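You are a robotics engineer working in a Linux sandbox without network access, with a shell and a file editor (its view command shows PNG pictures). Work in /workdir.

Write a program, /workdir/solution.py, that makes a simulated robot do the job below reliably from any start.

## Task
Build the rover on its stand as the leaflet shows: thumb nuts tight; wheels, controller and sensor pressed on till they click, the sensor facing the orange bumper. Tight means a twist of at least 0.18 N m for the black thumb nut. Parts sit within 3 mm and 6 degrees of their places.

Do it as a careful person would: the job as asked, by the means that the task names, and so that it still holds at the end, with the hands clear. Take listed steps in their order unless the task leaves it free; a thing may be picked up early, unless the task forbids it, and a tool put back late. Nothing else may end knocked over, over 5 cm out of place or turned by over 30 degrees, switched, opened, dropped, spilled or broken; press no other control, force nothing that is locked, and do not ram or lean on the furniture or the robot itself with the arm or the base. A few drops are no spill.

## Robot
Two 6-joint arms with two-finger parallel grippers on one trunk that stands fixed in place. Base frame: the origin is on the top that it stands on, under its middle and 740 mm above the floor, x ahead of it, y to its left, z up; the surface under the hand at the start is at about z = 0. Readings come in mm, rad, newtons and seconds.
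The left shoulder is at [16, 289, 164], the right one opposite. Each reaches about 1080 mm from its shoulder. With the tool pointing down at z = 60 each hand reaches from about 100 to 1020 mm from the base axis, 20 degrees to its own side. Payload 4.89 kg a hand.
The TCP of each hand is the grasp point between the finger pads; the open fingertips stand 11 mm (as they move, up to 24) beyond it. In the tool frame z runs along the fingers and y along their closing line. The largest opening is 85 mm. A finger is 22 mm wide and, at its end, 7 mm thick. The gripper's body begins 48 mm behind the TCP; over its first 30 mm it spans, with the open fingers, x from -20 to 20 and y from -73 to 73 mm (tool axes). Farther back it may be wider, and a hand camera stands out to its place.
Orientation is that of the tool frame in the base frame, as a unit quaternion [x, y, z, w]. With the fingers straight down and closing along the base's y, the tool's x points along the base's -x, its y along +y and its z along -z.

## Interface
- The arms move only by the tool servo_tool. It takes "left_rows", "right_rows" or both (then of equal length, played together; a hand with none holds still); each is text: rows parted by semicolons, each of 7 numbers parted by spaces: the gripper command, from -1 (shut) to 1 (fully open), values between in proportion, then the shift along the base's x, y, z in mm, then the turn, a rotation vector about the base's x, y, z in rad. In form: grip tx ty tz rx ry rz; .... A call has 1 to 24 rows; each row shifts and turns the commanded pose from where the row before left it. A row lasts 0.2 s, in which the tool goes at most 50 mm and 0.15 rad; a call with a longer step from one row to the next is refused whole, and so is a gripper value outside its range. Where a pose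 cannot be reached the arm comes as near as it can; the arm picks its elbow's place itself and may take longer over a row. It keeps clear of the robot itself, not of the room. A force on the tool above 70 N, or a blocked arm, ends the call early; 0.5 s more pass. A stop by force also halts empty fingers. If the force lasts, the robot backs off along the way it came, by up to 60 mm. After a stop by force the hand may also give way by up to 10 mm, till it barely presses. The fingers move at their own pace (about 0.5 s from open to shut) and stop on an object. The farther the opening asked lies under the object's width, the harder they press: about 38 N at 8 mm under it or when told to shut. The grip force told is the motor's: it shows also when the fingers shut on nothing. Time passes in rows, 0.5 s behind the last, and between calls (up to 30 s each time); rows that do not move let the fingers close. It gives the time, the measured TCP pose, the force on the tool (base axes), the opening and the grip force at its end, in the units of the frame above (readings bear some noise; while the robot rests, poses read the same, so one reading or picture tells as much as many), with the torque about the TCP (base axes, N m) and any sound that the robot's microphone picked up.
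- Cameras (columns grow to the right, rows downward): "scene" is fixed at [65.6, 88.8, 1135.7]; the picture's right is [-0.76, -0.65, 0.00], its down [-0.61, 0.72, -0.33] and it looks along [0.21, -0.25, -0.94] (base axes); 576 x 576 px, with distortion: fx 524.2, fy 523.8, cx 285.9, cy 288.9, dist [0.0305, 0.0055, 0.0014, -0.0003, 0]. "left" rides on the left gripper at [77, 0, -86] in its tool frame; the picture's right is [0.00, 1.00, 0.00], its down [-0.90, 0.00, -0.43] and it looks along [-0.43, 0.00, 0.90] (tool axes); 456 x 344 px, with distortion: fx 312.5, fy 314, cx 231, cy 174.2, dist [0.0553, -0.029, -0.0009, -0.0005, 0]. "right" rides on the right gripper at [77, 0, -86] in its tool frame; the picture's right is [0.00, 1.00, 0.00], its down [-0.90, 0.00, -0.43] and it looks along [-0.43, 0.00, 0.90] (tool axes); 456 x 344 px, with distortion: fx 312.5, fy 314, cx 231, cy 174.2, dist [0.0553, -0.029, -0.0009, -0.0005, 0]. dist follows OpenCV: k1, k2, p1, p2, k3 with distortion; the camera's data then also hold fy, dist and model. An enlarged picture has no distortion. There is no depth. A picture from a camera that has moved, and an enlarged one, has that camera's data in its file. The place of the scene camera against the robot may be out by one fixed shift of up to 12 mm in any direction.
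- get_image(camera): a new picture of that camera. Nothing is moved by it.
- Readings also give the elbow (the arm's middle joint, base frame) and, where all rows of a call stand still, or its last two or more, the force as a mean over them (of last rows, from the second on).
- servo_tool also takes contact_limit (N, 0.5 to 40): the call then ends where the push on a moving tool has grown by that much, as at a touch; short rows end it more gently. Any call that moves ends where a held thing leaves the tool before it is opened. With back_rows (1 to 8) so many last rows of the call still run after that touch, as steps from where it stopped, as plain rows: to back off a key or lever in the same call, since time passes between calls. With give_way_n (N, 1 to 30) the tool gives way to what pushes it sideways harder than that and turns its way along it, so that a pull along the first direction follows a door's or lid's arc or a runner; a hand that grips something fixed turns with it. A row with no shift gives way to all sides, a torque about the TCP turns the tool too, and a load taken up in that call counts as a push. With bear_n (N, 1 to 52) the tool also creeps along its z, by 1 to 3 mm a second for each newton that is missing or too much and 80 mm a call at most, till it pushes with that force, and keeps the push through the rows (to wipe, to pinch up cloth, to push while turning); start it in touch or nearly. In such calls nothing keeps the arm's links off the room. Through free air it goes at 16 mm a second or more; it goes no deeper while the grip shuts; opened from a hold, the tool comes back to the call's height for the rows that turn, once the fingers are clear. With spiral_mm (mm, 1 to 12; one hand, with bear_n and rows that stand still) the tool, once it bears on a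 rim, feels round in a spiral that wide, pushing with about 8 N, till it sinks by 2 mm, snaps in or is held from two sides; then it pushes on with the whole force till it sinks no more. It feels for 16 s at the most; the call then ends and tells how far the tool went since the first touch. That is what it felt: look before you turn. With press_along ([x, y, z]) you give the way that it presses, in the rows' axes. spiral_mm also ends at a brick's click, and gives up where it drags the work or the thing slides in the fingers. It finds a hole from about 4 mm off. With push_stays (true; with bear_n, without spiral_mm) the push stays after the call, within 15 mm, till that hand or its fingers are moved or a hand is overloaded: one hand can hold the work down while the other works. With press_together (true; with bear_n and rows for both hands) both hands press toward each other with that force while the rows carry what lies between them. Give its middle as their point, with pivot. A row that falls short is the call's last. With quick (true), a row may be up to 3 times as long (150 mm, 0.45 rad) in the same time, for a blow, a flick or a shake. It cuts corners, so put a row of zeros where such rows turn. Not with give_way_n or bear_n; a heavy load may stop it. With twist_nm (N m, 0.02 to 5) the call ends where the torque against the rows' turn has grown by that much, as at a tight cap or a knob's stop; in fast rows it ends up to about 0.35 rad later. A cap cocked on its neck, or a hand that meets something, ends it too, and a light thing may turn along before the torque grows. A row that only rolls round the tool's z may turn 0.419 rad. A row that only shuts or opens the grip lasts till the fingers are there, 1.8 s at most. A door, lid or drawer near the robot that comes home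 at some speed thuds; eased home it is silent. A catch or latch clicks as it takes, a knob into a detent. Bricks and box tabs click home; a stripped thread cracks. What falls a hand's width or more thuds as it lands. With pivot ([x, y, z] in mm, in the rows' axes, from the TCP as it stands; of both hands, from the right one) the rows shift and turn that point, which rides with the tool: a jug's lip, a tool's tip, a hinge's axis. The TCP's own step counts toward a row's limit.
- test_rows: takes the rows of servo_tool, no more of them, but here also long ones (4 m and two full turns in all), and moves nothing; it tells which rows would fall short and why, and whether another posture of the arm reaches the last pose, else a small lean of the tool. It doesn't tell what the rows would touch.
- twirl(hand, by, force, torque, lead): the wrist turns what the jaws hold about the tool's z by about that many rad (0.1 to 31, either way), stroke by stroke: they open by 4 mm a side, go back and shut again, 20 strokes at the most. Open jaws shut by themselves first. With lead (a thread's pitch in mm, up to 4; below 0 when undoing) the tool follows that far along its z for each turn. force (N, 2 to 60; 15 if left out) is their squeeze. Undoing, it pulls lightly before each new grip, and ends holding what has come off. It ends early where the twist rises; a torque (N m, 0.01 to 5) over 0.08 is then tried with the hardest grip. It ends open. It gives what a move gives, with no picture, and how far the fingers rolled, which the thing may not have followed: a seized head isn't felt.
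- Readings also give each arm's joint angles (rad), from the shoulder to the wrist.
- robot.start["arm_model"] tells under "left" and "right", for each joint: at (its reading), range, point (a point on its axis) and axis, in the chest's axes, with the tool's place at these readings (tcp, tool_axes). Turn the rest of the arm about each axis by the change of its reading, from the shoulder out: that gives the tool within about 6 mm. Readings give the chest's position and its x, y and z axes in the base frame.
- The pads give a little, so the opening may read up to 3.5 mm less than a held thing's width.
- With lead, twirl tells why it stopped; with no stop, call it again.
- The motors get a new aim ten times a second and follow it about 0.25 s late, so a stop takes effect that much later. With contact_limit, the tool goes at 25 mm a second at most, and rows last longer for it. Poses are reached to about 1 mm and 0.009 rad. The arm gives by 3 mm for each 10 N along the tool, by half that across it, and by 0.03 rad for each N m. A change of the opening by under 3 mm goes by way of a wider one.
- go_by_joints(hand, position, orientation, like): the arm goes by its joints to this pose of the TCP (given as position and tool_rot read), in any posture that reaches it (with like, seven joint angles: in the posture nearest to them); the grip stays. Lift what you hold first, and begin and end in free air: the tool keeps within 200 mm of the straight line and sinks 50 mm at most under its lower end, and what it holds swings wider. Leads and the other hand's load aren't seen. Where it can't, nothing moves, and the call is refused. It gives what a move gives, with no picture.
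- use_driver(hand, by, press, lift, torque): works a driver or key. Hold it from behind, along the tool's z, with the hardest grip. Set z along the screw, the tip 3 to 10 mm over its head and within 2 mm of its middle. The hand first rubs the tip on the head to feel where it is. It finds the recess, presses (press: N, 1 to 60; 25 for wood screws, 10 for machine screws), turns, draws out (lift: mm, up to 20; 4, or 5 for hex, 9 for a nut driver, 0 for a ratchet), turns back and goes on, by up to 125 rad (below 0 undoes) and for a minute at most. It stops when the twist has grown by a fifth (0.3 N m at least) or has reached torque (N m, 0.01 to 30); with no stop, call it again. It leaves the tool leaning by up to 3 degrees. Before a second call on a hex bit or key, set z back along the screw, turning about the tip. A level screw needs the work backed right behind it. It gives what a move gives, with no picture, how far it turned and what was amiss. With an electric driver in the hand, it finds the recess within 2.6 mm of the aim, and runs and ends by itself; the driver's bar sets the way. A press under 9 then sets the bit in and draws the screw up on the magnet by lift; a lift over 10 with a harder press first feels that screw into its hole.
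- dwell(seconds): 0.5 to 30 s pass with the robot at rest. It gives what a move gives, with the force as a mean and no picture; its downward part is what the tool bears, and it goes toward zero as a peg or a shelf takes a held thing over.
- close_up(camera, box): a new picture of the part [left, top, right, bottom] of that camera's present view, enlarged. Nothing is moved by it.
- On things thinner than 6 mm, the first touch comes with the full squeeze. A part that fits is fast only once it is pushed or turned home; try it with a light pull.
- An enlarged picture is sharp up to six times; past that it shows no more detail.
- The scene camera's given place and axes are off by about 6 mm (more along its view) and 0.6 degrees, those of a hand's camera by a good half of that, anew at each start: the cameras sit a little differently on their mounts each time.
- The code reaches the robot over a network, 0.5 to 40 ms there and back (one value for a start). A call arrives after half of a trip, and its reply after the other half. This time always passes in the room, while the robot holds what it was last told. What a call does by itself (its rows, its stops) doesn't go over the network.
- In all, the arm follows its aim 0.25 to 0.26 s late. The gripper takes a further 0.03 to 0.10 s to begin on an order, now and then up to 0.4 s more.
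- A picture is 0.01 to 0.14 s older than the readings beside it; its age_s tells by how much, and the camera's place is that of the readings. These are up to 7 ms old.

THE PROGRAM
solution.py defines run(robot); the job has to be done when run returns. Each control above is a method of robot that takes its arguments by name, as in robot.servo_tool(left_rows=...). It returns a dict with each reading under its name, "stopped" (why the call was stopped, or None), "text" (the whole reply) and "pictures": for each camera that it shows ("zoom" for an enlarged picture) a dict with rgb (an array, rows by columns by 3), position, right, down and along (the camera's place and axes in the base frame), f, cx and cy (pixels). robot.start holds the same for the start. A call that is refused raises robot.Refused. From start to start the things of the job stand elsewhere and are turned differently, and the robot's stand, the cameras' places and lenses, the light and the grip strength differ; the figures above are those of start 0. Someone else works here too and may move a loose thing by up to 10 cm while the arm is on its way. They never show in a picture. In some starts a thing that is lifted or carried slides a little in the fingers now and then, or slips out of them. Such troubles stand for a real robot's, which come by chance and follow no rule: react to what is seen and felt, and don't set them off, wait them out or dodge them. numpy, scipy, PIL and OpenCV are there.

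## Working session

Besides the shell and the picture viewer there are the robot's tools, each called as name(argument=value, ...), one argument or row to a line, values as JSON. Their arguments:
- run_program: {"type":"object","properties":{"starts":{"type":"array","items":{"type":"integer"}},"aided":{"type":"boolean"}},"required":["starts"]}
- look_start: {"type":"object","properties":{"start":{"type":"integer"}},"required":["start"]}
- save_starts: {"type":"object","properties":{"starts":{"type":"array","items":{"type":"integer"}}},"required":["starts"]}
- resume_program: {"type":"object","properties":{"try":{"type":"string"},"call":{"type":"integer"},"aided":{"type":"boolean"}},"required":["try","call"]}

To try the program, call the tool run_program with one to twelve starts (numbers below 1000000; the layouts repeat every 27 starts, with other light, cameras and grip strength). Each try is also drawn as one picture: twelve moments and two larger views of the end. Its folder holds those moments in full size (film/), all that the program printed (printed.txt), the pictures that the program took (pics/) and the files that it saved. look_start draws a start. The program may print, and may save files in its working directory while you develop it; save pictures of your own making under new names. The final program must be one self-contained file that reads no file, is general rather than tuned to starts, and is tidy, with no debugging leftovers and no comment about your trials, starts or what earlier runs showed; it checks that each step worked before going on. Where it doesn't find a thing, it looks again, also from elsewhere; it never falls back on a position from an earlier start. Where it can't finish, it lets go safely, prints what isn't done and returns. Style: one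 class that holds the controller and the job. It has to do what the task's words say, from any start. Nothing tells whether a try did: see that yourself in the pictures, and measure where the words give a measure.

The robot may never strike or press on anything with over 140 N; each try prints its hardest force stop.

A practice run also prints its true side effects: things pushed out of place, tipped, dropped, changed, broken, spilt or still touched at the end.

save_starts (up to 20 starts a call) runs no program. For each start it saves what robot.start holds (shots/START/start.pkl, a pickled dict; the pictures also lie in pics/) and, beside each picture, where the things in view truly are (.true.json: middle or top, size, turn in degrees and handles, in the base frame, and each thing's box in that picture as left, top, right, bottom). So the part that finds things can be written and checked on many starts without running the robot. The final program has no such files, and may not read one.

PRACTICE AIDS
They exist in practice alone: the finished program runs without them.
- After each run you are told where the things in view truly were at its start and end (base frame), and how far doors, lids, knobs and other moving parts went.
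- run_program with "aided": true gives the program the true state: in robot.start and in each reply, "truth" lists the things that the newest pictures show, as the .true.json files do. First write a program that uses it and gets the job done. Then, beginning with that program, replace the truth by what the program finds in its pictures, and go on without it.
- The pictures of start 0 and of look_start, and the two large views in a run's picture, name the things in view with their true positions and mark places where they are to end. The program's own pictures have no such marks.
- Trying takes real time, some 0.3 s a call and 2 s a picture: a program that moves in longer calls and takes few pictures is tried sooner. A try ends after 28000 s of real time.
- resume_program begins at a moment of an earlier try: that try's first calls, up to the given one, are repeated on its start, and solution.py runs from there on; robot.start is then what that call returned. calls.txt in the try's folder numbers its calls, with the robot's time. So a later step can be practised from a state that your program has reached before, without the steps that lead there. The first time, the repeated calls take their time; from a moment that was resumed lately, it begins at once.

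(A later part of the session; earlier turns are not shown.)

```bash
cd /workdir; grep -v '^$' runs/021_start0/printed.txt | grep -v 'chassis o\|sight o\|rivals\|spokes\|found ' | cut -c1-150 | awk '/SAVED step3/{p=1} p' | head -150
```

```text
[505] SAVED step3 call 523
[505] PLAN nut right cost 0.0 from [ 429. -195.    9.] lean 0 0 roll -5 0 tcp [-0.  -0.  20.3] w 26 40 34
[521]   grip o48 a0.98 s0.78 [ 0.12 -0.11 -2.82] [ 0.   -0.03 -0.  ]
[530]    touch gap 5.6 [-87.6 -33.8  59.2] F [0.7, 1.3, -2.6] T [-0.03, -0.02, 0.0] o 25.1 37.1
[614]    twirl 19.548 gap 3.4 [-88.2 -32.3  59.7] F [-0.6, 0.1, 0.5] T [0.01, 0.02, 0.0] o 38.7 0.1
   #566 stop: the twist at the wrist rose to the torque asked for
[667]    twirl 10.804 gap 1.3 [-87.5 -32.4  57.6] F [0.5, -0.3, -0.5] T [-0.02, 0.02, 0.03] o 38.7 0.1
[671]   seat o50 a0.93 s1.00 [-0.07  0.16 -0.29] [ 0.17  0.14 -0.  ]
[671] DONE front left thumb nut
[671] PLAN nut right cost 0.0 from [ 374. -206.    9.] lean 0 0 roll -7 -7 tcp [-0.  -0.  20.3] w 26 40 34
[688]   grip o52 a0.93 s0.79 [-0.22  0.04 -0.03] [ 0.01  0.02 -0.  ]
[697]    touch gap 5.3 [-86.8  34.3  61.9] F [0.2, 0.0, 0.2] T [-0.01, -0.03, -0.01] o 25.3 37.8
[780]    twirl 19.548 gap 2.3 [-89.   35.   58.5] F [0.0, 0.1, 0.2] T [-0.03, -0.05, 0.03] o 38.6 0.0
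   #614 stop: the twist at the wrist rose to the torque asked for
[836]    twirl 10.804 gap -1.0 [-88.4  34.7  55.2] F [-0.5, 0.0, -0.1] T [0.05, -0.01, 0.0] o 37.9 0.0
[840]   seat o54 a0.95 s1.00 [-0.19  0.22 -0.31] [0.31 0.39 0.  ]
[840] DONE front right thumb nut
[840] PLAN nut right cost 1.4 from [170. -65.   9.] lean 0 0 roll -56 1 tcp [-0.   0.  20.3] w 26 40 34
[861]   grip o56 a0.96 s0.87 [-0.11 -0.15 -0.02] [ 0.01 -0.03 -0.01]
[866]    touch gap 5.2 [ 90.3 -33.9  60.9] F [0.1, 0.1, -0.1] T [0.01, 0.01, -0.01] o 25.5 37.6
[936]    twirl 16.406 gap 2.2 [ 89.9 -33.5  58.5] F [0.2, -1.1, 0.2] T [0.01, 0.0, 0.03] o 38.6 0.0
   #653 stop: the twist at the wrist rose to the torque asked for
[1000]    twirl 13.945 gap -0.2 [ 90.4 -33.5  56.1] F [-0.2, -0.7, 0.3] T [0.01, 0.03, -0.02] o 38.6 0.1
[1003]   seat o58 a0.94 s1.00 [ 0.05  0.28 -0.36] [ 0.39 -0.38 -0.  ]
[1003] DONE rear left thumb nut
   test: left hand would fall short: row 17, 18, 19, 20, 21, 22, 23, 24 (row 17: the arm would meet the other arm; short by 78.0 mm and 0.035 rad; no 
   test: left hand would fall short: row 17, 18, 19, 20, 21, 22, 23, 24 (row 17: the arm would meet the other arm; short by 43.0 mm and 0.052 rad; no 
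   test: left hand would fall short: row 16, 17, 18, 19, 20, 21, 22, 23, 24 (row 16: the arm would meet the other arm; short by 9.0 mm and 0.0 rad; no
   test: left hand would fall short: row 17, 18, 19, 20, 21, 22, 23, 24 (row 17: the arm would meet the other arm; short by 51.0 mm and 0.122 rad; no 
   test: left hand would fall short: row 17, 18, 19, 20, 21, 22, 23, 24 (row 17: the arm would meet the other arm; short by 59.0 mm and 0.087 rad; no 
   test: left hand would fall short: row 17, 18, 19, 20, 21, 22, 23, 24 (row 17: the arm would meet the other arm; short by 49.0 mm and 0.157 rad; no 
   test: left hand would fall short: row 17, 18, 19, 20, 21, 22, 23, 24 (row 17: the arm would meet the other arm; short by 75.0 mm and 0.175 rad; no 
   test: left hand would fall short: row 17, 18, 19, 20, 21, 22, 23, 24 (row 17: the arm would meet the other arm; short by 78.0 mm and 0.035 rad; no 
   test: left hand would fall short: row 17, 18, 19, 20, 21, 22, 23, 24 (row 17: the arm would meet the other arm; short by 43.0 mm and 0.052 rad; no 
   test: left hand would fall short: row 16, 17, 18, 19, 20, 21, 22, 23, 24 (row 16: the arm would meet the other arm; short by 9.0 mm and 0.0 rad; no
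   test: left hand would fall short: row 17, 18, 19, 20, 21, 22, 23, 24 (row 17: the arm would meet the other arm; short by 51.0 mm and 0.122 rad; no 
   test: left hand would fall short: row 17, 18, 19, 20, 21, 22, 23, 24 (row 17: the arm would meet the other arm; short by 59.0 mm and 0.087 rad; no 
[1007] PLAN nut right cost 3.1 from [ 243. -447.    9.] lean 30 30 roll 28 20 tcp [ 8.6 -0.  18. ] w 26 40 34
[1023]   grip o60 a0.82 s0.97 [ 0.33 -0.14  0.06] [-0.   -0.17 -0.02]
[1028] PLAN nut right cost 0.0 from [ 390. -445.    9.] lean 0 0 roll -2 -6 tcp [ 0.  -0.  20.3] w 26 40 34
[1045]   grip o62 a0.97 s0.90 [ 0.15 -0.15  0.03] [ 0.01 -0.07 -0.01]
[1052]    touch gap 5.6 [89.5 35.7 62.2] F [0.2, -1.2, 0.1] T [-0.05, 0.05, 0.02] o 25.9 37.4
[1133]    twirl 19.548 gap 3.1 [89.5 33.6 59.3] F [0.6, 0.4, 0.1] T [-0.04, 0.02, 0.06] o 38.6 0.0
   #728 stop: the twist at the wrist rose to the torque asked for
[1188]    twirl 10.804 gap 2.1 [89.3 34.3 58.3] F [-0.5, 0.1, 0.8] T [0.0, 0.02, 0.03] o 39.2 0.1
[1191]   seat o64 a0.91 s1.00 [-0.42 -0.02 -0.38] [ 0.25 -0.56  0.  ]
[1191] DONE rear right thumb nut
[1191] SAVED step4 call 732
   test: right hand would fall short: row 8, 9, 10, 11, 12, 13, 14, 15, 16, 17 (row 8: the arm would meet the other arm; short by 13.0 mm and 0.035 ra
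   test: right hand would fall short: row 10, 11, 12, 13, 14, 15, 16, 17, 18, 19, 20, 21, 22 (row 10: the arm would meet the other arm; short by 4.0 m
[1205] PLAN wheel left cost 5.8 from [119. 231.  34.] lean 15 33 roll 138 -26 tcp [ 7.2 -0.   1.6] w 56 70 60
[1231]   grip o66 a0.90 s0.35 [ 0.43 -0.51  0.15] [ 0.   -0.21  0.2 ]
[1240]    in gap 0.5 [-69.7 -78.4  18.4] F [-0.5, 0.2, -0.2] T [0.0, 0.01, -0.02] o 55.4 37.2
[1241]    push gap 0.6 [-69.8 -78.5  18.5] F [1.1, -0.5, 0.1] T [-0.01, -0.02, 0.02] o 55.4 37.8
[1242]    push gap -0.2 [-70.5 -77.7  18.3] F [0.2, 0.4, -0.3] T [0.01, -0.01, -0.01] o 55.4 37.5
[1242]    push gap -1.6 [-70.2 -76.3  18.5] F [-0.4, 0.0, -0.3] T [0.02, -0.03, 0.01] o 55.4 37.9
[1243]    push gap -1.6 [-70.3 -76.3  18.5] F [0.3, -0.2, -0.5] T [-0.02, 0.01, -0.03] o 55.4 37.7
[1244]    push gap -3.0 [-70.1 -74.9  18.4] F [-0.1, -2.6, -0.1] T [-0.02, -0.03, -0.02] o 55.4 37.4
   #772 ['heard: snap']
[1245]    push gap -3.5 [-70.1 -74.4  18.2] F [-0.7, -3.8, -0.3] T [-0.03, 0.02, -0.09] o 55.4 38.2
[1249]   seat o68 a1.00 s0.35 [ 0.24  0.83 -0.89] [2.22 0.03 0.07]
[1249] DONE front left wheel
   test: right hand would fall short: row 17, 18, 19, 20, 21, 22, 23, 24 (row 17: the arm would meet the other arm; short by 9.0 mm and 0.017 rad; no 
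   test: right hand would fall short: row 17, 18, 19, 20, 21, 22, 23, 24 (row 17: the arm would meet the other arm; short by 40.0 mm and 0.122 rad; no
   test: right hand would fall short: row 17, 18, 19, 20, 21, 22, 23, 24 (row 17: the arm would meet the other arm; short by 9.0 mm and 0.017 rad; no 
   test: right hand would fall short: row 17, 18, 19, 20, 21, 22, 23, 24 (row 17: the arm would meet the other arm; short by 40.0 mm and 0.122 rad; no
   test: left hand would fall short: row 19, 20, 21, 22, 23, 24 (row 19: the arm would meet the robot's body; short by 7.0 mm and 0.017 rad; no clear 
   test: left hand would fall short: row 19, 20, 21, 22, 23, 24 (row 19: the arm would meet the robot's body; short by 73.0 mm and 0.035 rad; no clear
   test: right hand would fall short: row 17, 18, 19, 20, 21, 22, 23, 24 (row 17: the arm would meet the other arm; short by 9.0 mm and 0.017 rad; no 
   test: right hand would fall short: row 17, 18, 19, 20, 21, 22, 23, 24 (row 17: the arm would meet the other arm; short by 40.0 mm and 0.122 rad; no
   test: left hand would fall short: row 19, 20, 21, 22, 23, 24 (row 19: the arm would meet the robot's body; short by 7.0 mm and 0.017 rad; no clear 
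   test: right hand would fall short: row 15, 16, 17, 18, 19, 20, 21, 22, 23, 24 (row 15: the arm would meet the other arm; short by 32.0 mm and 0.052
   test: left hand would fall short: row 19, 20, 21, 22, 23, 24 (row 19: the arm would meet the robot's body; short by 73.0 mm and 0.035 rad; no clear
   test: right hand would fall short: row 17, 18, 19, 20, 21, 22, 23, 24 (row 17: the arm would meet the other arm; short by 9.0 mm and 0.017 rad; no 
   test: left hand would fall short: row 17, 18, 19, 20, 21, 22, 23, 24 (row 17: the arm would meet the other arm; short by 26.0 mm and 0.017 rad; no 
[1261] PLAN wheel right cost 8.2 from [ 164. -319.   34.] lean 45 0 roll -78 37 tcp [ 15.2 -15.2   3.5] w 56 70 64
[1298]   grip o70 a0.95 s0.75 [ 0.19 -0.18  0.22] [-0.   -0.42  0.07]
[1308]    in gap 0.1 [-64.6  78.9  34.3] F [-1.1, 2.1, 0.1] T [0.03, 0.01, 0.03] o 55.1 37.4
   #830 ['heard: snap']
[1309]    push gap -0.5 [-64.8  78.3  33.6] F [0.4, 3.5, -1.2] T [0.12, 0.06, 0.08] o 55.1 36.8
[1313]   seat o72 a1.00 s0.45 [-0.07  0.56 -1.04] [-2.59  0.01 -0.21]
[1313] DONE front right wheel
   test: right hand would fall short: row 5, 6, 7, 8, 9, 10, 11, 12, 13, 14, 15 (row 5: the arm would meet the other arm; short by 14.0 mm and 0.017 r
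   test: right hand would fall short: row 10, 11, 12, 13, 14, 15, 16, 17, 18, 19, 20, 21, 22, 23, 24 (row 10: the arm would meet the other arm; short 
   test: right hand would fall short: row 5, 6, 7, 8, 9, 10, 11, 12, 13, 14, 15 (row 5: the arm would meet the other arm; short by 14.0 mm and 0.017 r
   test: right hand would fall short: row 10, 11, 12, 13, 14, 15, 16, 17, 18, 19, 20, 21, 22, 23, 24 (row 10: the arm would meet the other arm; short 
   test: left hand would fall short: row 19, 20, 21, 22, 23, 24 (row 19: the arm would meet the robot's body; short by 73.0 mm and 0.035 rad; no clear
   test: left hand would fall short: row 19, 20, 21, 22, 23, 24 (row 19: the arm would meet the robot's body; short by 7.0 mm and 0.017 rad; no clear 
   test: right hand would fall short: row 17, 18, 19, 20, 21, 22, 23, 24 (row 17: the arm would meet the other arm; short by 9.0 mm and 0.017 rad; no 
   test: right hand would fall short: row 17, 18, 19, 20, 21, 22, 23, 24 (row 17: the arm would meet the other arm; short by 39.0 mm and 0.105 rad; no
   test: right hand would fall short: row 15, 16, 17, 18, 19, 20, 21, 22, 23, 24 (row 15: the arm would meet the other arm; short by 32.0 mm and 0.052
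   test: left hand would fall short: row 19, 20, 21, 22, 23, 24 (row 19: the arm would meet the robot's body; short by 73.0 mm and 0.035 rad; no clear
   test: left hand would fall short: row 19, 20, 21, 22, 23, 24 (row 19: the arm would meet the robot's body; short by 7.0 mm and 0.017 rad; no clear 
   test: right hand would fall short: row 17, 18, 19, 20, 21, 22, 23, 24 (row 17: the arm would meet the other arm; short by 9.0 mm and 0.017 rad; no 
   test: left hand would fall short: row 18, 19, 20, 21, 22, 23, 24 (row 18: the arm would meet the other arm; short by 76.0 mm and 0.07 rad; no clear
[1325] PLAN wheel right cost 8.7 from [ 179. -377.   34.] lean 45 0 roll 113 65 tcp [ 15.2 -15.2   3.5] w 56 70 64
[1351]   grip o74 a0.95 s0.92 [ 0.02 -0.18  0.18] [ 0.   -0.44 -0.03]
[1362]    in gap 0.5 [ 66.2 -78.   33.9] F [0.9, 0.1, 0.8] T [0.03, 0.01, -0.01] o 54.6 37.6
[1362]    push gap 0.5 [ 66.2 -78.   33.7] F [2.5, -2.2, 1.8] T [0.03, -0.02, -0.02] o 54.6 37.0
[1363]    push gap -0.2 [ 66.3 -77.3  33.7] F [0.1, -3.6, 3.2] T [-0.01, -0.05, 0.02] o 54.6 37.6
   #890 ['heard: snap']
[1364]    push gap -1.0 [ 66.2 -76.5  34.2] F [0.2, -2.0, 2.1] T [0.02, 0.01, 0.05] o 54.6 37.3
[1367]   seat o76 a0.98 s1.00 [-0.82  0.87 -0.42] [ 2.84  0.01 -0.04]
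[1367] DONE rear left wheel
   test: right hand would fall short: row 11, 12, 13, 14, 15, 16, 17, 18, 19, 20, 21 (row 11: the arm would meet the other arm; short by 17.0 mm and 0
   test: right hand would fall short: row 14, 15, 16, 17, 18, 19, 20, 21, 22, 23, 24 (row 14: the arm would meet the other arm; short by 17.0 mm and 0
   test: right hand would fall short: row 11, 12, 13, 14, 15, 16, 17, 18, 19, 20, 21 (row 11: the arm would meet the other arm; short by 17.0 mm and 0
   test: right hand would fall short: row 14, 15, 16, 17, 18, 19, 20, 21, 22, 23, 24 (row 14: the arm would meet the other arm; short by 17.0 mm and 0
   test: left hand would fall short: row 19, 20, 21, 22, 23, 24 (row 19: the arm would meet the robot's body; short by 4.0 mm and 0.0 rad; no clear po
   test: right hand would fall short: row 17, 18, 19, 20, 21, 22, 23, 24 (row 17: the arm would meet the other arm; short by 12.0 mm and 0.017 rad; no
   test: left hand would fall short: row 19, 20, 21, 22, 23, 24 (row 19: the arm would meet the robot's body; short by 70.0 mm and 0.035 rad; no clear
   test: right hand would fall short: row 17, 18, 19, 20, 21, 22, 23, 24 (row 17: the arm would meet the other arm; short by 42.0 mm and 0.122 rad; no
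   test: right hand would fall short: row 15, 16, 17, 18, 19, 20, 21, 22, 23, 24 (row 15: the arm would meet the other arm; short by 34.0 mm and 0.052
   test: left hand would fall short: row 19, 20, 21, 22, 23, 24 (row 19: the arm would meet the robot's body; short by 4.0 mm and 0.0 rad; no clear po
   test: left hand would fall short: row 19, 20, 21, 22, 23, 24 (row 19: the arm would meet the robot's body; short by 70.0 mm and 0.035 rad; no clear
   test: right hand would fall short: row 17, 18, 19, 20, 21, 22, 23, 24 (row 17: the arm would meet the other arm; short by 12.0 mm and 0.017 rad; no
[1380] PLAN wheel left cost 3.8 from [116. 291.  34.] lean 33 33 roll -54 -14 tcp [ 6.2  1.7 -7.2] w 56 70 64
[1402]   grip o78 a0.94 s1.00 [ 0.6  -0.17  0.08] [-0.   -0.05  0.04]
[1407] PLAN wheel left cost 1.1 from [375. 310.  28.] lean 0 0 roll -4 -53 tcp [ 7.5 -0.   3.5] w 56 70 64
[1424]   grip o80 a0.97 s0.87 [-0.23 -0.28  0.1 ] [0.   0.05 0.03]
   #960 ['heard: snap']
[1434]    in gap -0.1 [66.  79.4 19.6] F [-0.4, 3.6, 2.3] T [-0.04, 0.02, 0.05] o 55.6 37.9
[1438]   seat o82 a0.99 s1.00 [ 0.32 -0.48 -0.53] [-2.88 -0.   -0.08]
[1438] DONE rear right wheel
[1438] SAVED step5 call 965
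[1438] PLAN controller left cost 1.1 from [296. 236.   8.] lean 0 0 roll 69 -44 tcp [-0.   0.  20.3] w 40 54 48
[1459]   grip o84 a0.96 s0.91 [-0.25 -0.39  0.17] [-0.    0.41 -0.05]
[1470]    in gap 7.0 [34.6 -2.1 63.1] F [0.5, -0.2, -0.3] T [-0.01, -0.02, 0.02] o 40.1 37.7
   #998 stop: stopped in row 1 (left hand): it sank and bears again, or is held from two sides; the commanded pose is now th
   #998 ['heard: snap']
[1474]    spiral gap 0.2 [36.   0.6 56.3] F [0.2, -0.5, 0.5] T [-0.03, -0.01, -0.01] o 40.1 38.2
[1478]   seat o86 a0.93 s1.00 [ 0.64 -0.02 -0.41] [-0.12 -0.1   0.05]
[1478] DONE controller
[1478] SAVED step6 call 1002
[1478] PLAN sensor left cost 0.1 from [250. 119.  14.] lean 0 0 roll 44 51 tcp [-0.   0.  15.2] w 46 60 54
[1498]   grip o88 a0.97 s0.84 [-0.55 -0.23 -0.16] [-0.01 -0.15  0.12]
[1502]    in gap 1.1 [-28.5   0.8  97.6] F [-1.1, -2.5, 0.3] T [-0.04, 0.08, 0.01] o 46.0 38.0
[1503]    push gap 0.4 [-28.4   0.9  96.9] F [-0.3, -0.9, 0.9] T [0.02, 0.03, 0.02] o 46.0 37.4
   #1031 ['heard: snap']
[1504]    push gap -0.6 [-28.9   1.1  95.9] F [0.7, -1.9, 2.3] T [0.12, 0.0, 0.0] o 46.0 38.1
[1507]   seat o90 a0.99 s1.00 [-0.94  0.2  -0.3 ] [ 0.06 -0.46 -0.45]
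[1507] DONE sensor
[1507] SAVED step7 call 1035
cpu 101.567840236
```

```bash
cd /workdir; cat > lg.sh <<'EOF'
#!/bin/sh
# lg.sh run [from-regex]
grep -v '^$' runs/$1/printed.txt | grep -v 'chassis o\|sight o\|rivals\|spokes\|found \|   test:' | cut -c1-${W:-140} | awk -v pat="${2:-.}" '$0~pat{p=1} p'
EOF
chmod +x lg.sh; for s in 2 3 6 8 11; do echo "== $s"; ./lg.sh 021_start$s | grep -c .;  ./lg.sh 021_start$s | grep 'DONE\|FAILED\|SEARCH\|Error\|SAVED survey' | awk '{printf "%s; ", $0}' | sed 's/DONE //g; s/thumb //g; s/front /f/g; s/rear /r/g; s/left/l/g; s/right/r/g' | cut -c1-1900; echo; done
```

```text
== 2
164
[100] SAVED survey call 117; [130] battery; [165] fl motor; [183] SEARCH motor [255.02 -48.6   77.76]; [289] fr motor; [346] rl motor; [380] rr motor; [414] fl spacer; [443] fr spacer; [477] rl spacer; [512] rr spacer; [531] SEARCH deck [ 418.75 -344.25   33.54]; [884] SEARCH deck None; [1018] SEARCH deck [ 414.98 -339.79   -0.69]; [1220] deck; [1237] SEARCH nut [ 448.97 -219.24    8.96]; [1422] fl nut; [1426] SEARCH nut [ 426.65 -321.15    8.98]; [1607] fr nut; [1637] SEARCH nut [ 440. -260.   13.]; [1850] rl nut; [1880] SEARCH nut [ 370. -250.   13.]; [1954] SEARCH nut [ 435. -240.    9.]; [1984] SEARCH nut [ 434.3  -238.81    4.45]; [2046] SEARCH nut [ 435.57 -240.85   27.48]; [2158] FAILED rr nut; 

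== 3
177
[99] SAVED survey call 113; [133] battery; [148] SEARCH motor [ 203.16 -107.75  100.34]; [191] SEARCH motor [ 167.61 -117.19    9.98]; [246] fl motor; [276] fr motor; [308] rl motor; [372] rr motor; [402] fl spacer; [433] fr spacer; [464] rl spacer; [497] rr spacer; [533] deck; [704] fl nut; [872] fr nut; [950] SEARCH nut [387.31 -83.97  79.54]; [1475] SEARCH nut [387.53 -84.48  79.54]; [1538] SEARCH nut [377.72 -64.85  83.36]; [1835] SEARCH nut [387.34 -85.17  86.33]; [2191] SEARCH nut None; [2563] FAILED rl nut; 

== 6
132
[115] SEARCH wheel None; [354] SAVED survey call 317; [393] battery; [422] fl motor; [445] fr motor; [518] rl motor; [547] rr motor; [592] fl spacer; [632] fr spacer; [664] rl spacer; [704] rr spacer; [738] deck; [903] fl nut; [1067] fr nut; [1226] rl nut; [1417] rr nut;     r=super().fill(seat); s.log('DONE' if r else 'FAILED',seat.name); return r; AttributeError: 'NoneType' object has no attribute 'tool'; 

== 8
229
[116] SAVED survey call 124; [158] battery; [183] fl motor; [220] fr motor; [251] rl motor; [277] rr motor; [315] fl spacer; [349] fr spacer; [374] rl spacer; [402] rr spacer; [442] deck; [608] fl nut; [772] fr nut; [935] SEARCH nut [388.06  17.12  79.86]; [1673] SEARCH nut [388.65  14.61  80.16]; [2046] SEARCH nut [389.24  15.1   80.16]; [2379] SEARCH nut [388.29  14.92  80.16]; [2757] SEARCH nut [388.29  14.92  80.16]; [3133] SEARCH nut [388.29  14.92  80.16]; [3507] SEARCH nut [388.29  14.92  80.16]; [3859] SEARCH nut [388.29  14.92  80.16]; [4228] SEARCH nut [388.29  14.92  80.16]; [4714] SEARCH nut [388.95  15.15  80.16]; [5090] SEARCH nut [389.03  15.16  80.16]; [5147] FAILED rl nut; 

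== 11
38
[99] SAVED survey call 104; [136] battery; [152] SEARCH motor [257.86 119.8   77.19]; [252] SEARCH motor [ 295.91 -136.71   43.84]; [297] fl motor; [332] fr motor; [367] rl motor; [367] FAILED rr motor; 
```

```bash
cd /workdir; ./lg.sh 021_start8 'DONE front right thumb' | head -40; echo ======; ./lg.sh 021_start3 'DONE front right thumb' | head -90
```

```text
[772] DONE front right thumb nut
[772] PLAN nut right cost 0.0 from [ 484. -174.    9.] lean 0 0 roll -4 -9 tcp [-0.  -0.  20.3] w 26 40 34
[790]   grip o53 a0.89 s0.98 [ 0.84 -0.15  0.07] [-0.   -0.14 -0.  ]
[795]    touch gap 5.6 [ 88.7 -34.3  61.7] F [1.0, -0.2, 0.6] T [-0.01, 0.05, -0.01] o 26.3 40.3
[876]    twirl 19.548 gap 4.4 [ 89.5 -35.4  60.6] F [0.3, -0.6, -0.1] T [-0.01, 0.02, 0.01] o 39.0 0.1
   #582 stop: the twist at the wrist rose to the torque asked for
[930]    twirl 10.821 gap 3.3 [ 89.1 -35.9  59.5] F [0.0, 0.2, -0.1] T [-0.01, 0.0, 0.0] o 39.2 0.2
[934]   seat o55 a0.96 s1.00 [-0.33 -1.07 -0.54] [ 0.47 -0.4  -0.  ]
[935] SEARCH nut [388.06  17.12  79.86]
[949]   locate nut o56 [ 348.     34.96  -28.9   105.08 -100.51   37.86] up [ 0.66  0.03 -0.75] a0.41 s0.47 -21
[964]   locate nut o59 [298.53  -5.29  12.02 150.01  22.04  52.26] up [ 0.55  0.4  -0.74] a0.43 s0.27 -11
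[996]   locate nut o62 [387.63  16.12  78.86  -0.77   0.34  -6.67] up [-0.01 -0.01  1.  ] a0.93 s1.00 316
[1017]   locate nut o65 [378.54 198.49  24.39 -60.86 -90.76 -56.11] up [ 0.97  0.1  -0.22] a0.48 s0.43 -6
[1038]   locate nut o68 [388.27  35.86  52.95 137.52  41.57  99.24] up [ 0.87  0.34 -0.35] a0.59 s0.18 12
[1062]   locate nut o71 [ 674.35 -170.82   37.95  -60.79  -39.15 -107.57] up [0.87 0.05 0.49] a0.00 s0.00 0
[1083]   locate nut o74 [ 541.82 -160.1   -31.95   86.6    -9.93  151.89] up [ 0.86 -0.06  0.51] a0.14 s0.87 -221
[1104]   locate nut o77 [ 317.28    8.11    9.46 -105.71  -18.12  -78.65] up [ 0.89 -0.45 -0.09] a0.51 s0.28 2
[1120]   locate nut o80 [  65.55 -220.36   40.47   97.02  -53.78  103.77] up [ 0.99 -0.15 -0.  ] a0.70 s0.54 91
[1144]   locate nut o83 [  64.35 -220.24   26.76   97.77  -26.09   84.81] up [0.94 0.34 0.02] a0.78 s0.21 36
[1171]   locate nut o86 [ 385.38   -6.8    54.66  -30.19 -134.82  -10.01] up [ 0.67 -0.02 -0.74] a0.68 s0.17 22
[1199]   locate nut o89 [ 573.83   22.9   -20.66    4.85 -123.31  -15.79] up [ 0.81  0.23 -0.54] a0.40 s1.00 -63
[1218]   locate nut o92 [ 587.   -141.9  -106.94   42.37  -91.69   58.97] up [ 0.96 -0.25 -0.08] a0.19 s0.49 -74
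[1240]   locate nut o95 [ 316.9    75.71  -18.42  -67.91 -120.63  -64.73] up [ 0.72  0.43 -0.55] a0.77 s0.29 50
[1259]   locate nut o98 [ 272.1    74.33  -12.61   16.94 -136.3    31.72] up [ 0.66 -0.31 -0.69] a0.50 s0.28 0
[1272]   locate nut o101 [353.93 204.49  88.86  77.58 -72.06  47.95] up [ 0.95  0.23 -0.2 ] a0.32 s0.61 -84
[1290]   locate nut o104 [ 360.9   194.78   25.66   19.64 -112.67   -3.13] up [ 0.89  0.19 -0.41] a0.47 s0.56 -9
[1305]   locate nut o107 [ 44.28 299.46 -12.79 -51.16 -44.04 -63.1 ] up [ 0.87 -0.21  0.44] a0.00 s0.00 0
[1318]   locate nut o110 [-40.27 217.35 -26.47  41.35 -82.94  41.35] up [1. 0. 0.] a0.00 s0.00 0
[1337]   locate nut o113 [402.12  -1.86  -6.98   9.34 -80.23 -21.44] up [0.93 0.33 0.17] a0.00 s0.00 0
[1358] PLAN nut left cost 0.1 from [372. 148.   9.] lean 0 0 roll -73 6 tcp [ 0.   0.  20.3] w 26 40 34
[1378]   grip o117 a0.80 s0.89 [-0.3  -0.37 -0.05] [ 0.01 -0.2  -0.01]
[1381]    touch gap 15.9 [ 91.4 -32.5  72. ] F [0.2, -0.1, 1.2] T [0.03, 0.02, -0.02] o 25.7 40.9
[1462]    twirl 19.548 gap 13.4 [ 89.5 -32.6  69.6] F [0.2, -0.7, -0.1] T [0.01, 0.02, 0.0] o 38.9 0.0
[1531]    twirl 18.85 gap 11.9 [ 89.1 -32.3  68.1] F [0.2, -0.3, -0.4] T [-0.01, 0.01, 0.02] o 37.5 0.0
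[1600]    twirl 18.85 gap 11.9 [ 88.9 -32.3  68.1] F [0.2, 0.0, 0.5] T [0.06, 0.03, 0.03] o 37.9 0.1
[1668]    twirl 18.85 gap 12.0 [ 89.7 -33.   68.2] F [-0.2, 0.5, -0.2] T [0.0, 0.01, -0.03] o 37.9 0.0
[1672]   seat o119 a0.42 s1.00 [-0.3   0.05  0.27] [-0.05 -0.42 -0.  ]
[1673] SEARCH nut [388.65  14.61  80.16]
[1693]   locate nut o120 [ 595.9  -118.17  -45.11  -16.14    0.59   -3.88] up [-0.   -0.28  0.96] a0.28 s0.77 -99
[1714]   locate nut o123 [ 558.76 -138.01    6.68  -46.2   -34.45 -108.2 ] up [0.75 0.06 0.66] a0.25 s1.00 -199
======
[872] DONE front right thumb nut
[876] PLAN nut right cost 3.8 from [ 143. -297.    9.] lean 30 30 roll -136 -67 tcp [ 2.2  8.3 18. ] w 26 40 34
[898]   grip o60 a0.95 s0.86 [-0.22  0.1   0.01] [-0.04 -0.09  0.2 ]
[903] PLAN nut right cost 0.0 from [ 365. -280.    9.] lean 0 0 roll -1 1 tcp [-0.   0.  20.3] w 26 40 34
[920]   grip o62 a0.94 s0.78 [0.89 0.05 0.07] [-0.   -0.19  0.  ]
[928]    touch gap 7.3 [ 89.7 -34.5  63.7] F [0.9, 0.3, -3.2] T [0.04, -0.1, -0.01] o 25.1 27.1
   #711 stop: the jaws are shut, and hold nothing
[945]    twirl 0.0 gap 7.8 [ 89.5 -33.6  64.1] F [0.3, 0.4, 0.3] T [-0.04, -0.01, -0.03] o 0.0 19.0
[948]   seat o64 a0.14 s1.00 [-1.59  0.49 -0.11] [-0.44  0.16 -0.  ]
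[950] SEARCH nut [387.31 -83.97  79.54]
[971]   locate nut o65 [ 355.54  -59.62  -39.47 -136.75  -85.16  -52.82] up [ 0.59  0.16 -0.79] a0.51 s0.41 2
[986]   locate nut o68 [ 257.44  -19.21  -95.47 -143.07  -46.16  -74.79] up [ 0.81  0.06 -0.59] a0.37 s0.47 -21
[1016]   locate nut o71 [-125.36  210.8    65.79   13.94 -113.14   31.47] up [ 0.89 -0.27 -0.37] a0.14 s0.60 -204
[1055]   locate nut o74 [ 310.31 -103.25   30.84  -49.26 -124.     -0.45] up [ 0.68 -0.26 -0.69] a0.45 s0.25 -8
[1073]   locate nut o77 [ 301.92 -114.9    21.54  -26.04 -149.51    6.32] up [ 0.45 -0.16 -0.88] a0.34 s0.58 -56
[1092]   locate nut o80 [  20.82 -285.32    0.36   48.21  -49.89   66.91] up [0.9  0.1  0.42] a0.00 s0.00 0
[1106]   locate nut o83 [  58.6  -354.61    7.18  111.41  -39.56   92.2 ] up [ 0.98  0.07 -0.16] a0.53 s0.28 5
[1121]   locate nut o86 [ -97.57 -227.13  -23.67   18.6   -76.21   10.08] up [0.97 0.13 0.2 ] a0.00 s0.00 0
[1146]   locate nut o89 [377.33 352.47  24.47 -69.41 -39.08 -84.13] up [ 0.93 -0.19  0.32] a0.00 s0.00 0
[1166]   locate nut o92 [ 648.32  330.27   38.89 -100.19  -21.62 -119.94] up [ 0.98 -0.04  0.19] a0.00 s0.00 0
[1186]   locate nut o95 [426.48 496.85   3.07  -7.21 -69.09  24.23] up [ 0.88 -0.32  0.36] a0.28 s1.00 -167
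[1206]   locate nut o98 [691.45 566.75  27.8  -92.75 -84.26 -58.81] up [ 0.9   0.01 -0.43] a0.20 s1.00 -185
[1227]   locate nut o101 [302.     5.33  10.98  76.14 -65.79  61.43] up [ 0.99  0.14 -0.07] a0.36 s0.38 -32
[1242]   locate nut o104 [287.31  10.05  16.01  54.9  -63.65  48.76] up [0.97 0.19 0.16] a0.32 s0.50 -62
[1257]   locate nut o107 [ 49.39 219.01  82.33  89.6  -73.85  76.84] up [ 0.97 -0.09 -0.22] a0.00 s0.00 0
[1276]   locate nut o110 [377.72 -64.85  83.36 -60.64 -66.5  -28.84] up [ 0.91 -0.41  0.02] a0.93 s1.00 326
[1286] PLAN nut right cost 2.1 from [ 106. -222.    9.] lean 15 15 roll 44 -15 tcp [ 0.   4.5 19.7] w 26 40 34
[1308]   grip o114 a0.95 s0.84 [-0.02  0.08  0.02] [ 0.01 -0.07  0.03]
[1313] PLAN nut right cost 0.2 from [ 310. -200.    9.] lean 0 0 roll -3 -89 tcp [-0.   0.  20.3] w 26 40 34
[1331]   grip o116 a0.93 s0.82 [0.08 0.07 0.01] [ 0.01 -0.03 -0.  ]
[1340]    touch gap 6.0 [ 90.6 -33.4  62. ] F [-0.2, 0.5, 0.7] T [0.02, 0.02, 0.02] o 25.6 26.8
   #1026 stop: stopped in row 18 (right hand): the torque grew by the amount asked; the commanded pose is now the measured on
[1407]    twirl 18.326 gap 5.7 [ 90.7 -33.1  62. ] F [0.0, 0.6, -0.1] T [-0.01, -0.03, 0.01] o 38.5 0.2
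   #1034 stop: the twist at the wrist rose to the torque asked for
[1470]    twirl 14.416 gap 5.3 [ 90.8 -33.6  61.6] F [0.3, 0.7, 0.4] T [-0.02, 0.02, -0.01] o 38.5 0.0
[1474]   seat o118 a0.94 s0.86 [ 0.31  0.61 -0.09] [ 0.16 -0.33  0.  ]
[1475] SEARCH nut [387.53 -84.48  79.54]
[1490]   locate nut o119 [ 304.57 -105.72   13.05  -23.16 -117.47   13.7 ] up [ 0.81 -0.33 -0.49] a0.56 s0.31 10
[1505]   locate nut o122 [ 275.26 -112.28   38.38   84.86 -105.79   54.78] up [ 0.8  -0.17 -0.57] a0.67 s0.72 110
[1528]   locate nut o125 [ 387.34  -85.17   86.33  -99.51 -129.73  -41.98] up [ 0.44  0.26 -0.86] a0.69 s0.86 83
[1528] PLAN nut right cost 5.8 from [378. -65.  83.] lean 30 60 roll -104 -17 tcp [21.1 -5.7 15.6] w 26 40 34
[1538] SEARCH nut [377.72 -64.85  83.36]
[1568]   locate nut o129 [ 351.86  -85.69   -1.51   62.88 -136.57   57.33] up [ 0.55 -0.46 -0.7 ] a0.50 s0.37 1
[1585]   locate nut o132 [ 306.86 -104.61   17.33   17.21 -125.79   -2.76] up [ 0.79  0.14 -0.6 ] a0.34 s0.37 -38
[1600]   locate nut o135 [ 299.11 -110.36    1.42   11.2  -127.01   -5.79] up [ 0.78  0.14 -0.61] a0.70 s0.27 34
[1622]   locate nut o138 [  15.76 -277.11   14.34   42.95  -64.77   55.8 ] up [0.96 0.01 0.27] a0.00 s0.00 0
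[1636]   locate nut o141 [  49.44 -348.44   19.36  102.89  -36.15  119.5 ] up [ 0.99 -0.12  0.11] a0.86 s0.08 16
[1651]   locate nut o144 [  25.75 -222.27  -74.38   80.78  -59.69  103.39] up [ 0.97 -0.21  0.12] a0.00 s0.00 0
[1675]   locate nut o147 [375.98 354.49  23.59 -69.41 -39.08 -84.13] up [ 0.93 -0.19  0.32] a0.00 s0.00 0
[1695]   locate nut o150 [ 648.11  329.31   40.1   -96.8   -28.6  -115.66] up [ 0.98 -0.02  0.18] a0.00 s0.00 0
[1715]   locate nut o153 [424.67 498.57   0.67  -7.52 -70.23  23.95] up [ 0.88 -0.32  0.34] a0.31 s1.00 -143
[1736]   locate nut o156 [ 685.15  574.71   60.33 -151.48  -34.31  -51.23] up [ 0.63 -0.13 -0.77] a0.16 s0.88 -207
[1758]   locate nut o159 [ 312.39  -27.19  -12.55  113.79 -113.32   59.28] up [ 0.56 -0.35 -0.75] a0.42 s0.20 -7
[1773]   locate nut o162 [ 246.9   -35.58  -26.96 -126.68   64.12  -94.1 ] up [ 0.75 -0.54 -0.38] a0.43 s0.35 -11
[1793]   locate nut o165 [ 50.47 208.1   90.74 121.87 -22.62 123.71] up [ 0.99 -0.12 -0.  ] a0.00 s0.00 0
[1826] PLAN nut left cost 16.4 from [387. -85.  86.] lean 44 33 roll -80 54 tcp [21.1 12.2 -3.5] w 26 40 34
[1835] SEARCH nut [387.34 -85.17  86.33]
[1856]   locate nut o169 [ 394.49  -97.06   52.52 -148.16   21.37  -91.31] up [ 0.87 -0.2  -0.46] a0.53 s0.32 8
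[1881]   locate nut o172 [ 650.55  331.23   39.63  -95.92  -36.27 -122.69] up [0.97 0.13 0.2 ] a0.00 s0.00 0
[1902]   locate nut o175 [ 681.28  568.24   68.71 -136.56  -46.24  -37.08] up [ 0.58 -0.33 -0.74] a0.18 s0.83 -191
[1923]   locate nut o178 [302.2   15.03  22.67 114.11 -82.64  46.49] up [ 0.74  0.08 -0.67] a0.32 s0.46 -51
[1940]   locate nut o181 [315.16 -14.77   0.04 102.39 -66.46  80.99] up [ 0.96 -0.07 -0.27] a0.61 s0.12 7
[1959]   locate nut o184 [ 33.98 245.    76.76 121.87  37.53 120.03] up [ 0.93  0.35 -0.06] a0.00 s0.00 0
[1991]   locate nut o187 [388.39 -88.42  25.91  -7.27 -65.3    3.2 ] up [ 0.9  -0.13  0.41] a0.79 s0.08 20
[2014]   locate nut o190 [ 301.73 -105.61   52.2    76.81  -61.55   79.61] up [ 1.   -0.    0.04] a0.51 s0.22 2
[2028]   locate nut o193 [ 351.04  -77.02  -13.35   66.58 -136.21   53.55] up [ 0.55 -0.41 -0.73] a0.46 s0.38 -8
[2053]   locate nut o196 [ 298.82 -101.89    5.78  -65.57  -64.43  -84.95] up [0.98 0.12 0.15] a0.30 s0.21 -26
[2077]   locate nut o199 [  15.11 -295.54  -24.61   45.05  -55.71   70.64] up [ 0.92 -0.02  0.4 ] a0.00 s0.00 0
[2091]   locate nut o202 [  55.45 -355.32    5.93  111.03  -41.69   80.62] up [ 0.96  0.17 -0.23] a0.56 s0.23 7
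[2107]   locate nut o205 [ -36.98 -237.83   72.76   61.08  -84.38   57.16] up [ 0.99 -0.06 -0.14] a0.00 s0.00 0
[2126]   locate nut o208 [398.94 -75.4   16.06  50.23 -74.28  28.51] up [0.96 0.28 0.03] a0.40 s0.11 -9
[2142]   locate nut o211 [ 390.14  -56.28   46.64 -135.46    7.51 -112.16] up [ 0.98 -0.11 -0.19] a0.94 s0.32 124
[2165]   locate nut o214 [399.36 -98.58 -13.82   2.92 -90.48 -29.63] up [0.94 0.35 0.01] a0.19 s0.15 -32
[2191]   locate nut o217 [387.94 -83.59  79.46   1.26  -0.45 -23.09] up [0.   0.02 1.  ] a0.93 s1.00 313
[2191] SEARCH nut None
[2212]   locate nut o220 [384.21 -77.76  20.35 -53.9  -68.38 -44.9 ] up [ 0.98 -0.18  0.1 ] a0.68 s0.10 12
[2237]   locate nut o223 [ 307.88  -99.04   15.48   20.16 -127.32  -12.41] up [ 0.73  0.27 -0.62] a0.45 s0.30 -10
[2255]   locate nut o226 [ 301.37 -104.42   12.51  -31.18 -134.71   12.2 ] up [ 0.6  -0.3  -0.74] a0.33 s0.42 -41
[2276]   locate nut o229 [  19.02 -285.75   -3.25   48.21  -49.89   66.91] up [0.9  0.1  0.42] a0.00 s0.00 0
[2289]   locate nut o232 [ -94.83 -216.18   30.82    6.56 -104.48   -5.13] up [ 0.96  0.12 -0.25] a0.41 s0.21 -12
[2315]   locate nut o235 [-112.53 -331.34   36.59    3.37 -116.92   -1.63] up [ 0.89  0.05 -0.45] a0.35 s0.30 -33
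[2335]   locate nut o238 [379.83 351.57  17.84 -69.41 -39.08 -84.13] up [ 0.93 -0.19  0.32] a0.00 s0.00 0
[2356]   locate nut o241 [ 613.1   333.     82.29 -103.75  -25.06 -108.38] up [ 0.99 -0.1   0.07] a0.00 s0.00 0
[2377]   locate nut o244 [ 685.44  567.57   64.88 -100.19 -121.68  -56.75] up [ 0.56  0.36 -0.75] a0.20 s0.83 -176
   #1709 stop: stopped in row 19 (left hand): the arm was blocked (forearm on something outside); the commanded pose is now t
[2397]   locate nut o247 [ 635.53  651.82    9.4  -147.18  -65.48  -53.17] up [ 0.61  0.08 -0.79] a0.15 s1.00 -180
[2415]   locate nut o250 [ 568.96  223.87  -20.02   50.56 -101.7    30.35] up [ 0.93  0.05 -0.37] a0.29 s1.00 -116
[2436]   locate nut o253 [ 265.08  -35.74  -29.16 -120.91  -77.4   -31.19] up [ 0.61 -0.24 -0.75] a0.43 s0.38 -12
[2455]   locate nut o256 [ 53.68 230.4   75.96  92.8  -69.56  70.22] up [ 0.97  0.02 -0.25] a0.00 s0.00 0
[2469]   locate nut o259 [ -95.32  225.17   25.62  -19.73 -106.36   14.47] up [ 0.89 -0.34 -0.3 ] a0.25 s0.34 -53
```

```bash
cd /workdir; ./lg.sh 021_start6 'DONE rear right thumb' | head -50; echo ======; ./lg.sh 021_start11 'SEARCH' | head -50
```

```text
[1417] DONE rear right thumb nut
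[1417] SAVED step4 call 905
[1428] PLAN wheel left cost 6.4 from [112. 212.  34.] lean 45 0 roll 15 154 tcp [ 15.2 -15.2   3.5] w 56 70 64
[1451]   grip o99 a0.98 s0.97 [ 0.37 -0.21  0.24] [ 0.   -0.34 -0.06]
Traceback (most recent call last):
  File "solution.py", line 10, in run
    if not b.fill(seat): return
           ~~~~~~^^^^^^
  File "/workdir/dev.py", line 20, in fill
    r=super().fill(seat); s.log('DONE' if r else 'FAILED',seat.name); return r
  File "/workdir/rover.py", line 1634, in fill
    if self.pick(plan) and self.mount(plan, seat):
                           ~~~~~~~~~~^^^^^^^^^^^^
  File "/workdir/rover.py", line 1525, in mount
    self.settle(hand, ready, plan.way, 0.45)
    ~~~~~~~~~~~^^^^^^^^^^^^^^^^^^^^^^^^^^^^^
  File "/workdir/rover.py", line 1430, in settle
    tool = self.picture(hand, carry(goal, [(-20, -20, 20), (20, 20, 20)])).tool
           ^^^^^^^^^^^^^^^^^^^^^^^^^^^^^^^^^^^^^^^^^^^^^^^^^^^^^^^^^^^^^^^^^^^^
AttributeError: 'NoneType' object has no attribute 'tool'
cpu 113.278851067
======
[152] SEARCH motor [257.86 119.8   77.19]
[164]   locate motor o6 [ 248.71  150.67   10.12    1.49   -1.96 -138.33] up [-0.01  0.03  1.  ] a0.87 s0.89 301
[177] PLAN motor right cost 6.2 from [172.  -9.  11.] lean 30 30 roll 38 -58 tcp [ 0.   8.  13.9] w 63 77 71
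[191] PLAN motor left cost 28.4 from [174.  -8.  10.] lean 30 30 roll -30 41 tcp [  0.   -8.  -13.9] w 63 77 71
[203] PLAN motor right cost 6.2 from [172.  -8.  10.] lean 30 30 roll 38 -58 tcp [ 0.   8.  13.9] w 63 77 71
[228]   grip o12 a0.96 s0.89 [ 1.24 -0.08  4.93] [0.   1.63 0.13]
[233] PLAN motor right cost 1.1 from [ 510. -415.   11.] lean 0 0 roll -132 -47 tcp [-17.    0.   17.7] w 18.7 32.7 26.7
   #241 stop: stopped in row 23 (right hand): the held thing left the tool; the commanded pose is now the measured one
[252] SEARCH motor [ 295.91 -136.71   43.84]
[265]   locate motor o14 [ 323.99 -201.96    9.74   -0.89   -0.7   130.91] up [-0.01 -0.01  1.  ] a0.92 s1.00 415
[265] PLAN motor right cost 0.8 from [ 324. -202.   10.] lean 1 0 roll -63 -47 tcp [-17.    0.   17.7] w 18.7 32.7 26.7
[284]   grip o18 a0.93 s0.95 [0.19 0.29 0.  ] [0.01 0.19 0.01]
[293]    in gap -0.4 [-29.4 -51.5  29.2] F [-1.7, -0.1, 3.2] T [-0.01, 0.06, 0.05] o 18.9 34.3
[297]   seat o20 a0.94 s1.00 [ 0.28 -0.14 -0.49] [-0.07 -0.31 -0.03]
[297] DONE front left motor
[302] PLAN motor left cost 1.0 from [319. 219.  11.] lean 0 0 roll -19 36 tcp [-17.    0.  -17.7] w 18.7 32.7 26.7
[318]   grip o22 a0.93 s0.92 [ 0.65 -0.24  0.14] [0.02 0.09 0.29]
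[327]    in gap 0.1 [-27.2  50.1  29.1] F [0.5, 1.0, 6.4] T [0.04, 0.09, -0.03] o 19.0 33.2
[332]   seat o24 a0.91 s1.00 [-0.14 -0.29 -0.32] [-0.36  0.26  0.46]
[332] DONE front right motor
[336] PLAN motor right cost 1.0 from [ 224. -149.   11.] lean 0 0 roll -16 -42 tcp [-17.    0.  -17.7] w 18.7 32.7 26.7
[355]   grip o26 a0.88 s0.55 [-0.03  0.07  0.02] [ 0.01 -0.07 -0.15]
[362]    in gap 0.2 [ 28.4 -51.3  28.9] F [-1.5, -2.0, 6.3] T [0.0, -0.03, 0.01] o 18.8 34.8
[367]   seat o28 a0.86 s1.00 [ 0.16 -0.54 -0.29] [-0.23 -1.75  0.05]
[367] DONE rear left motor
[367] FAILED rear right motor
cpu 50.618709561
```

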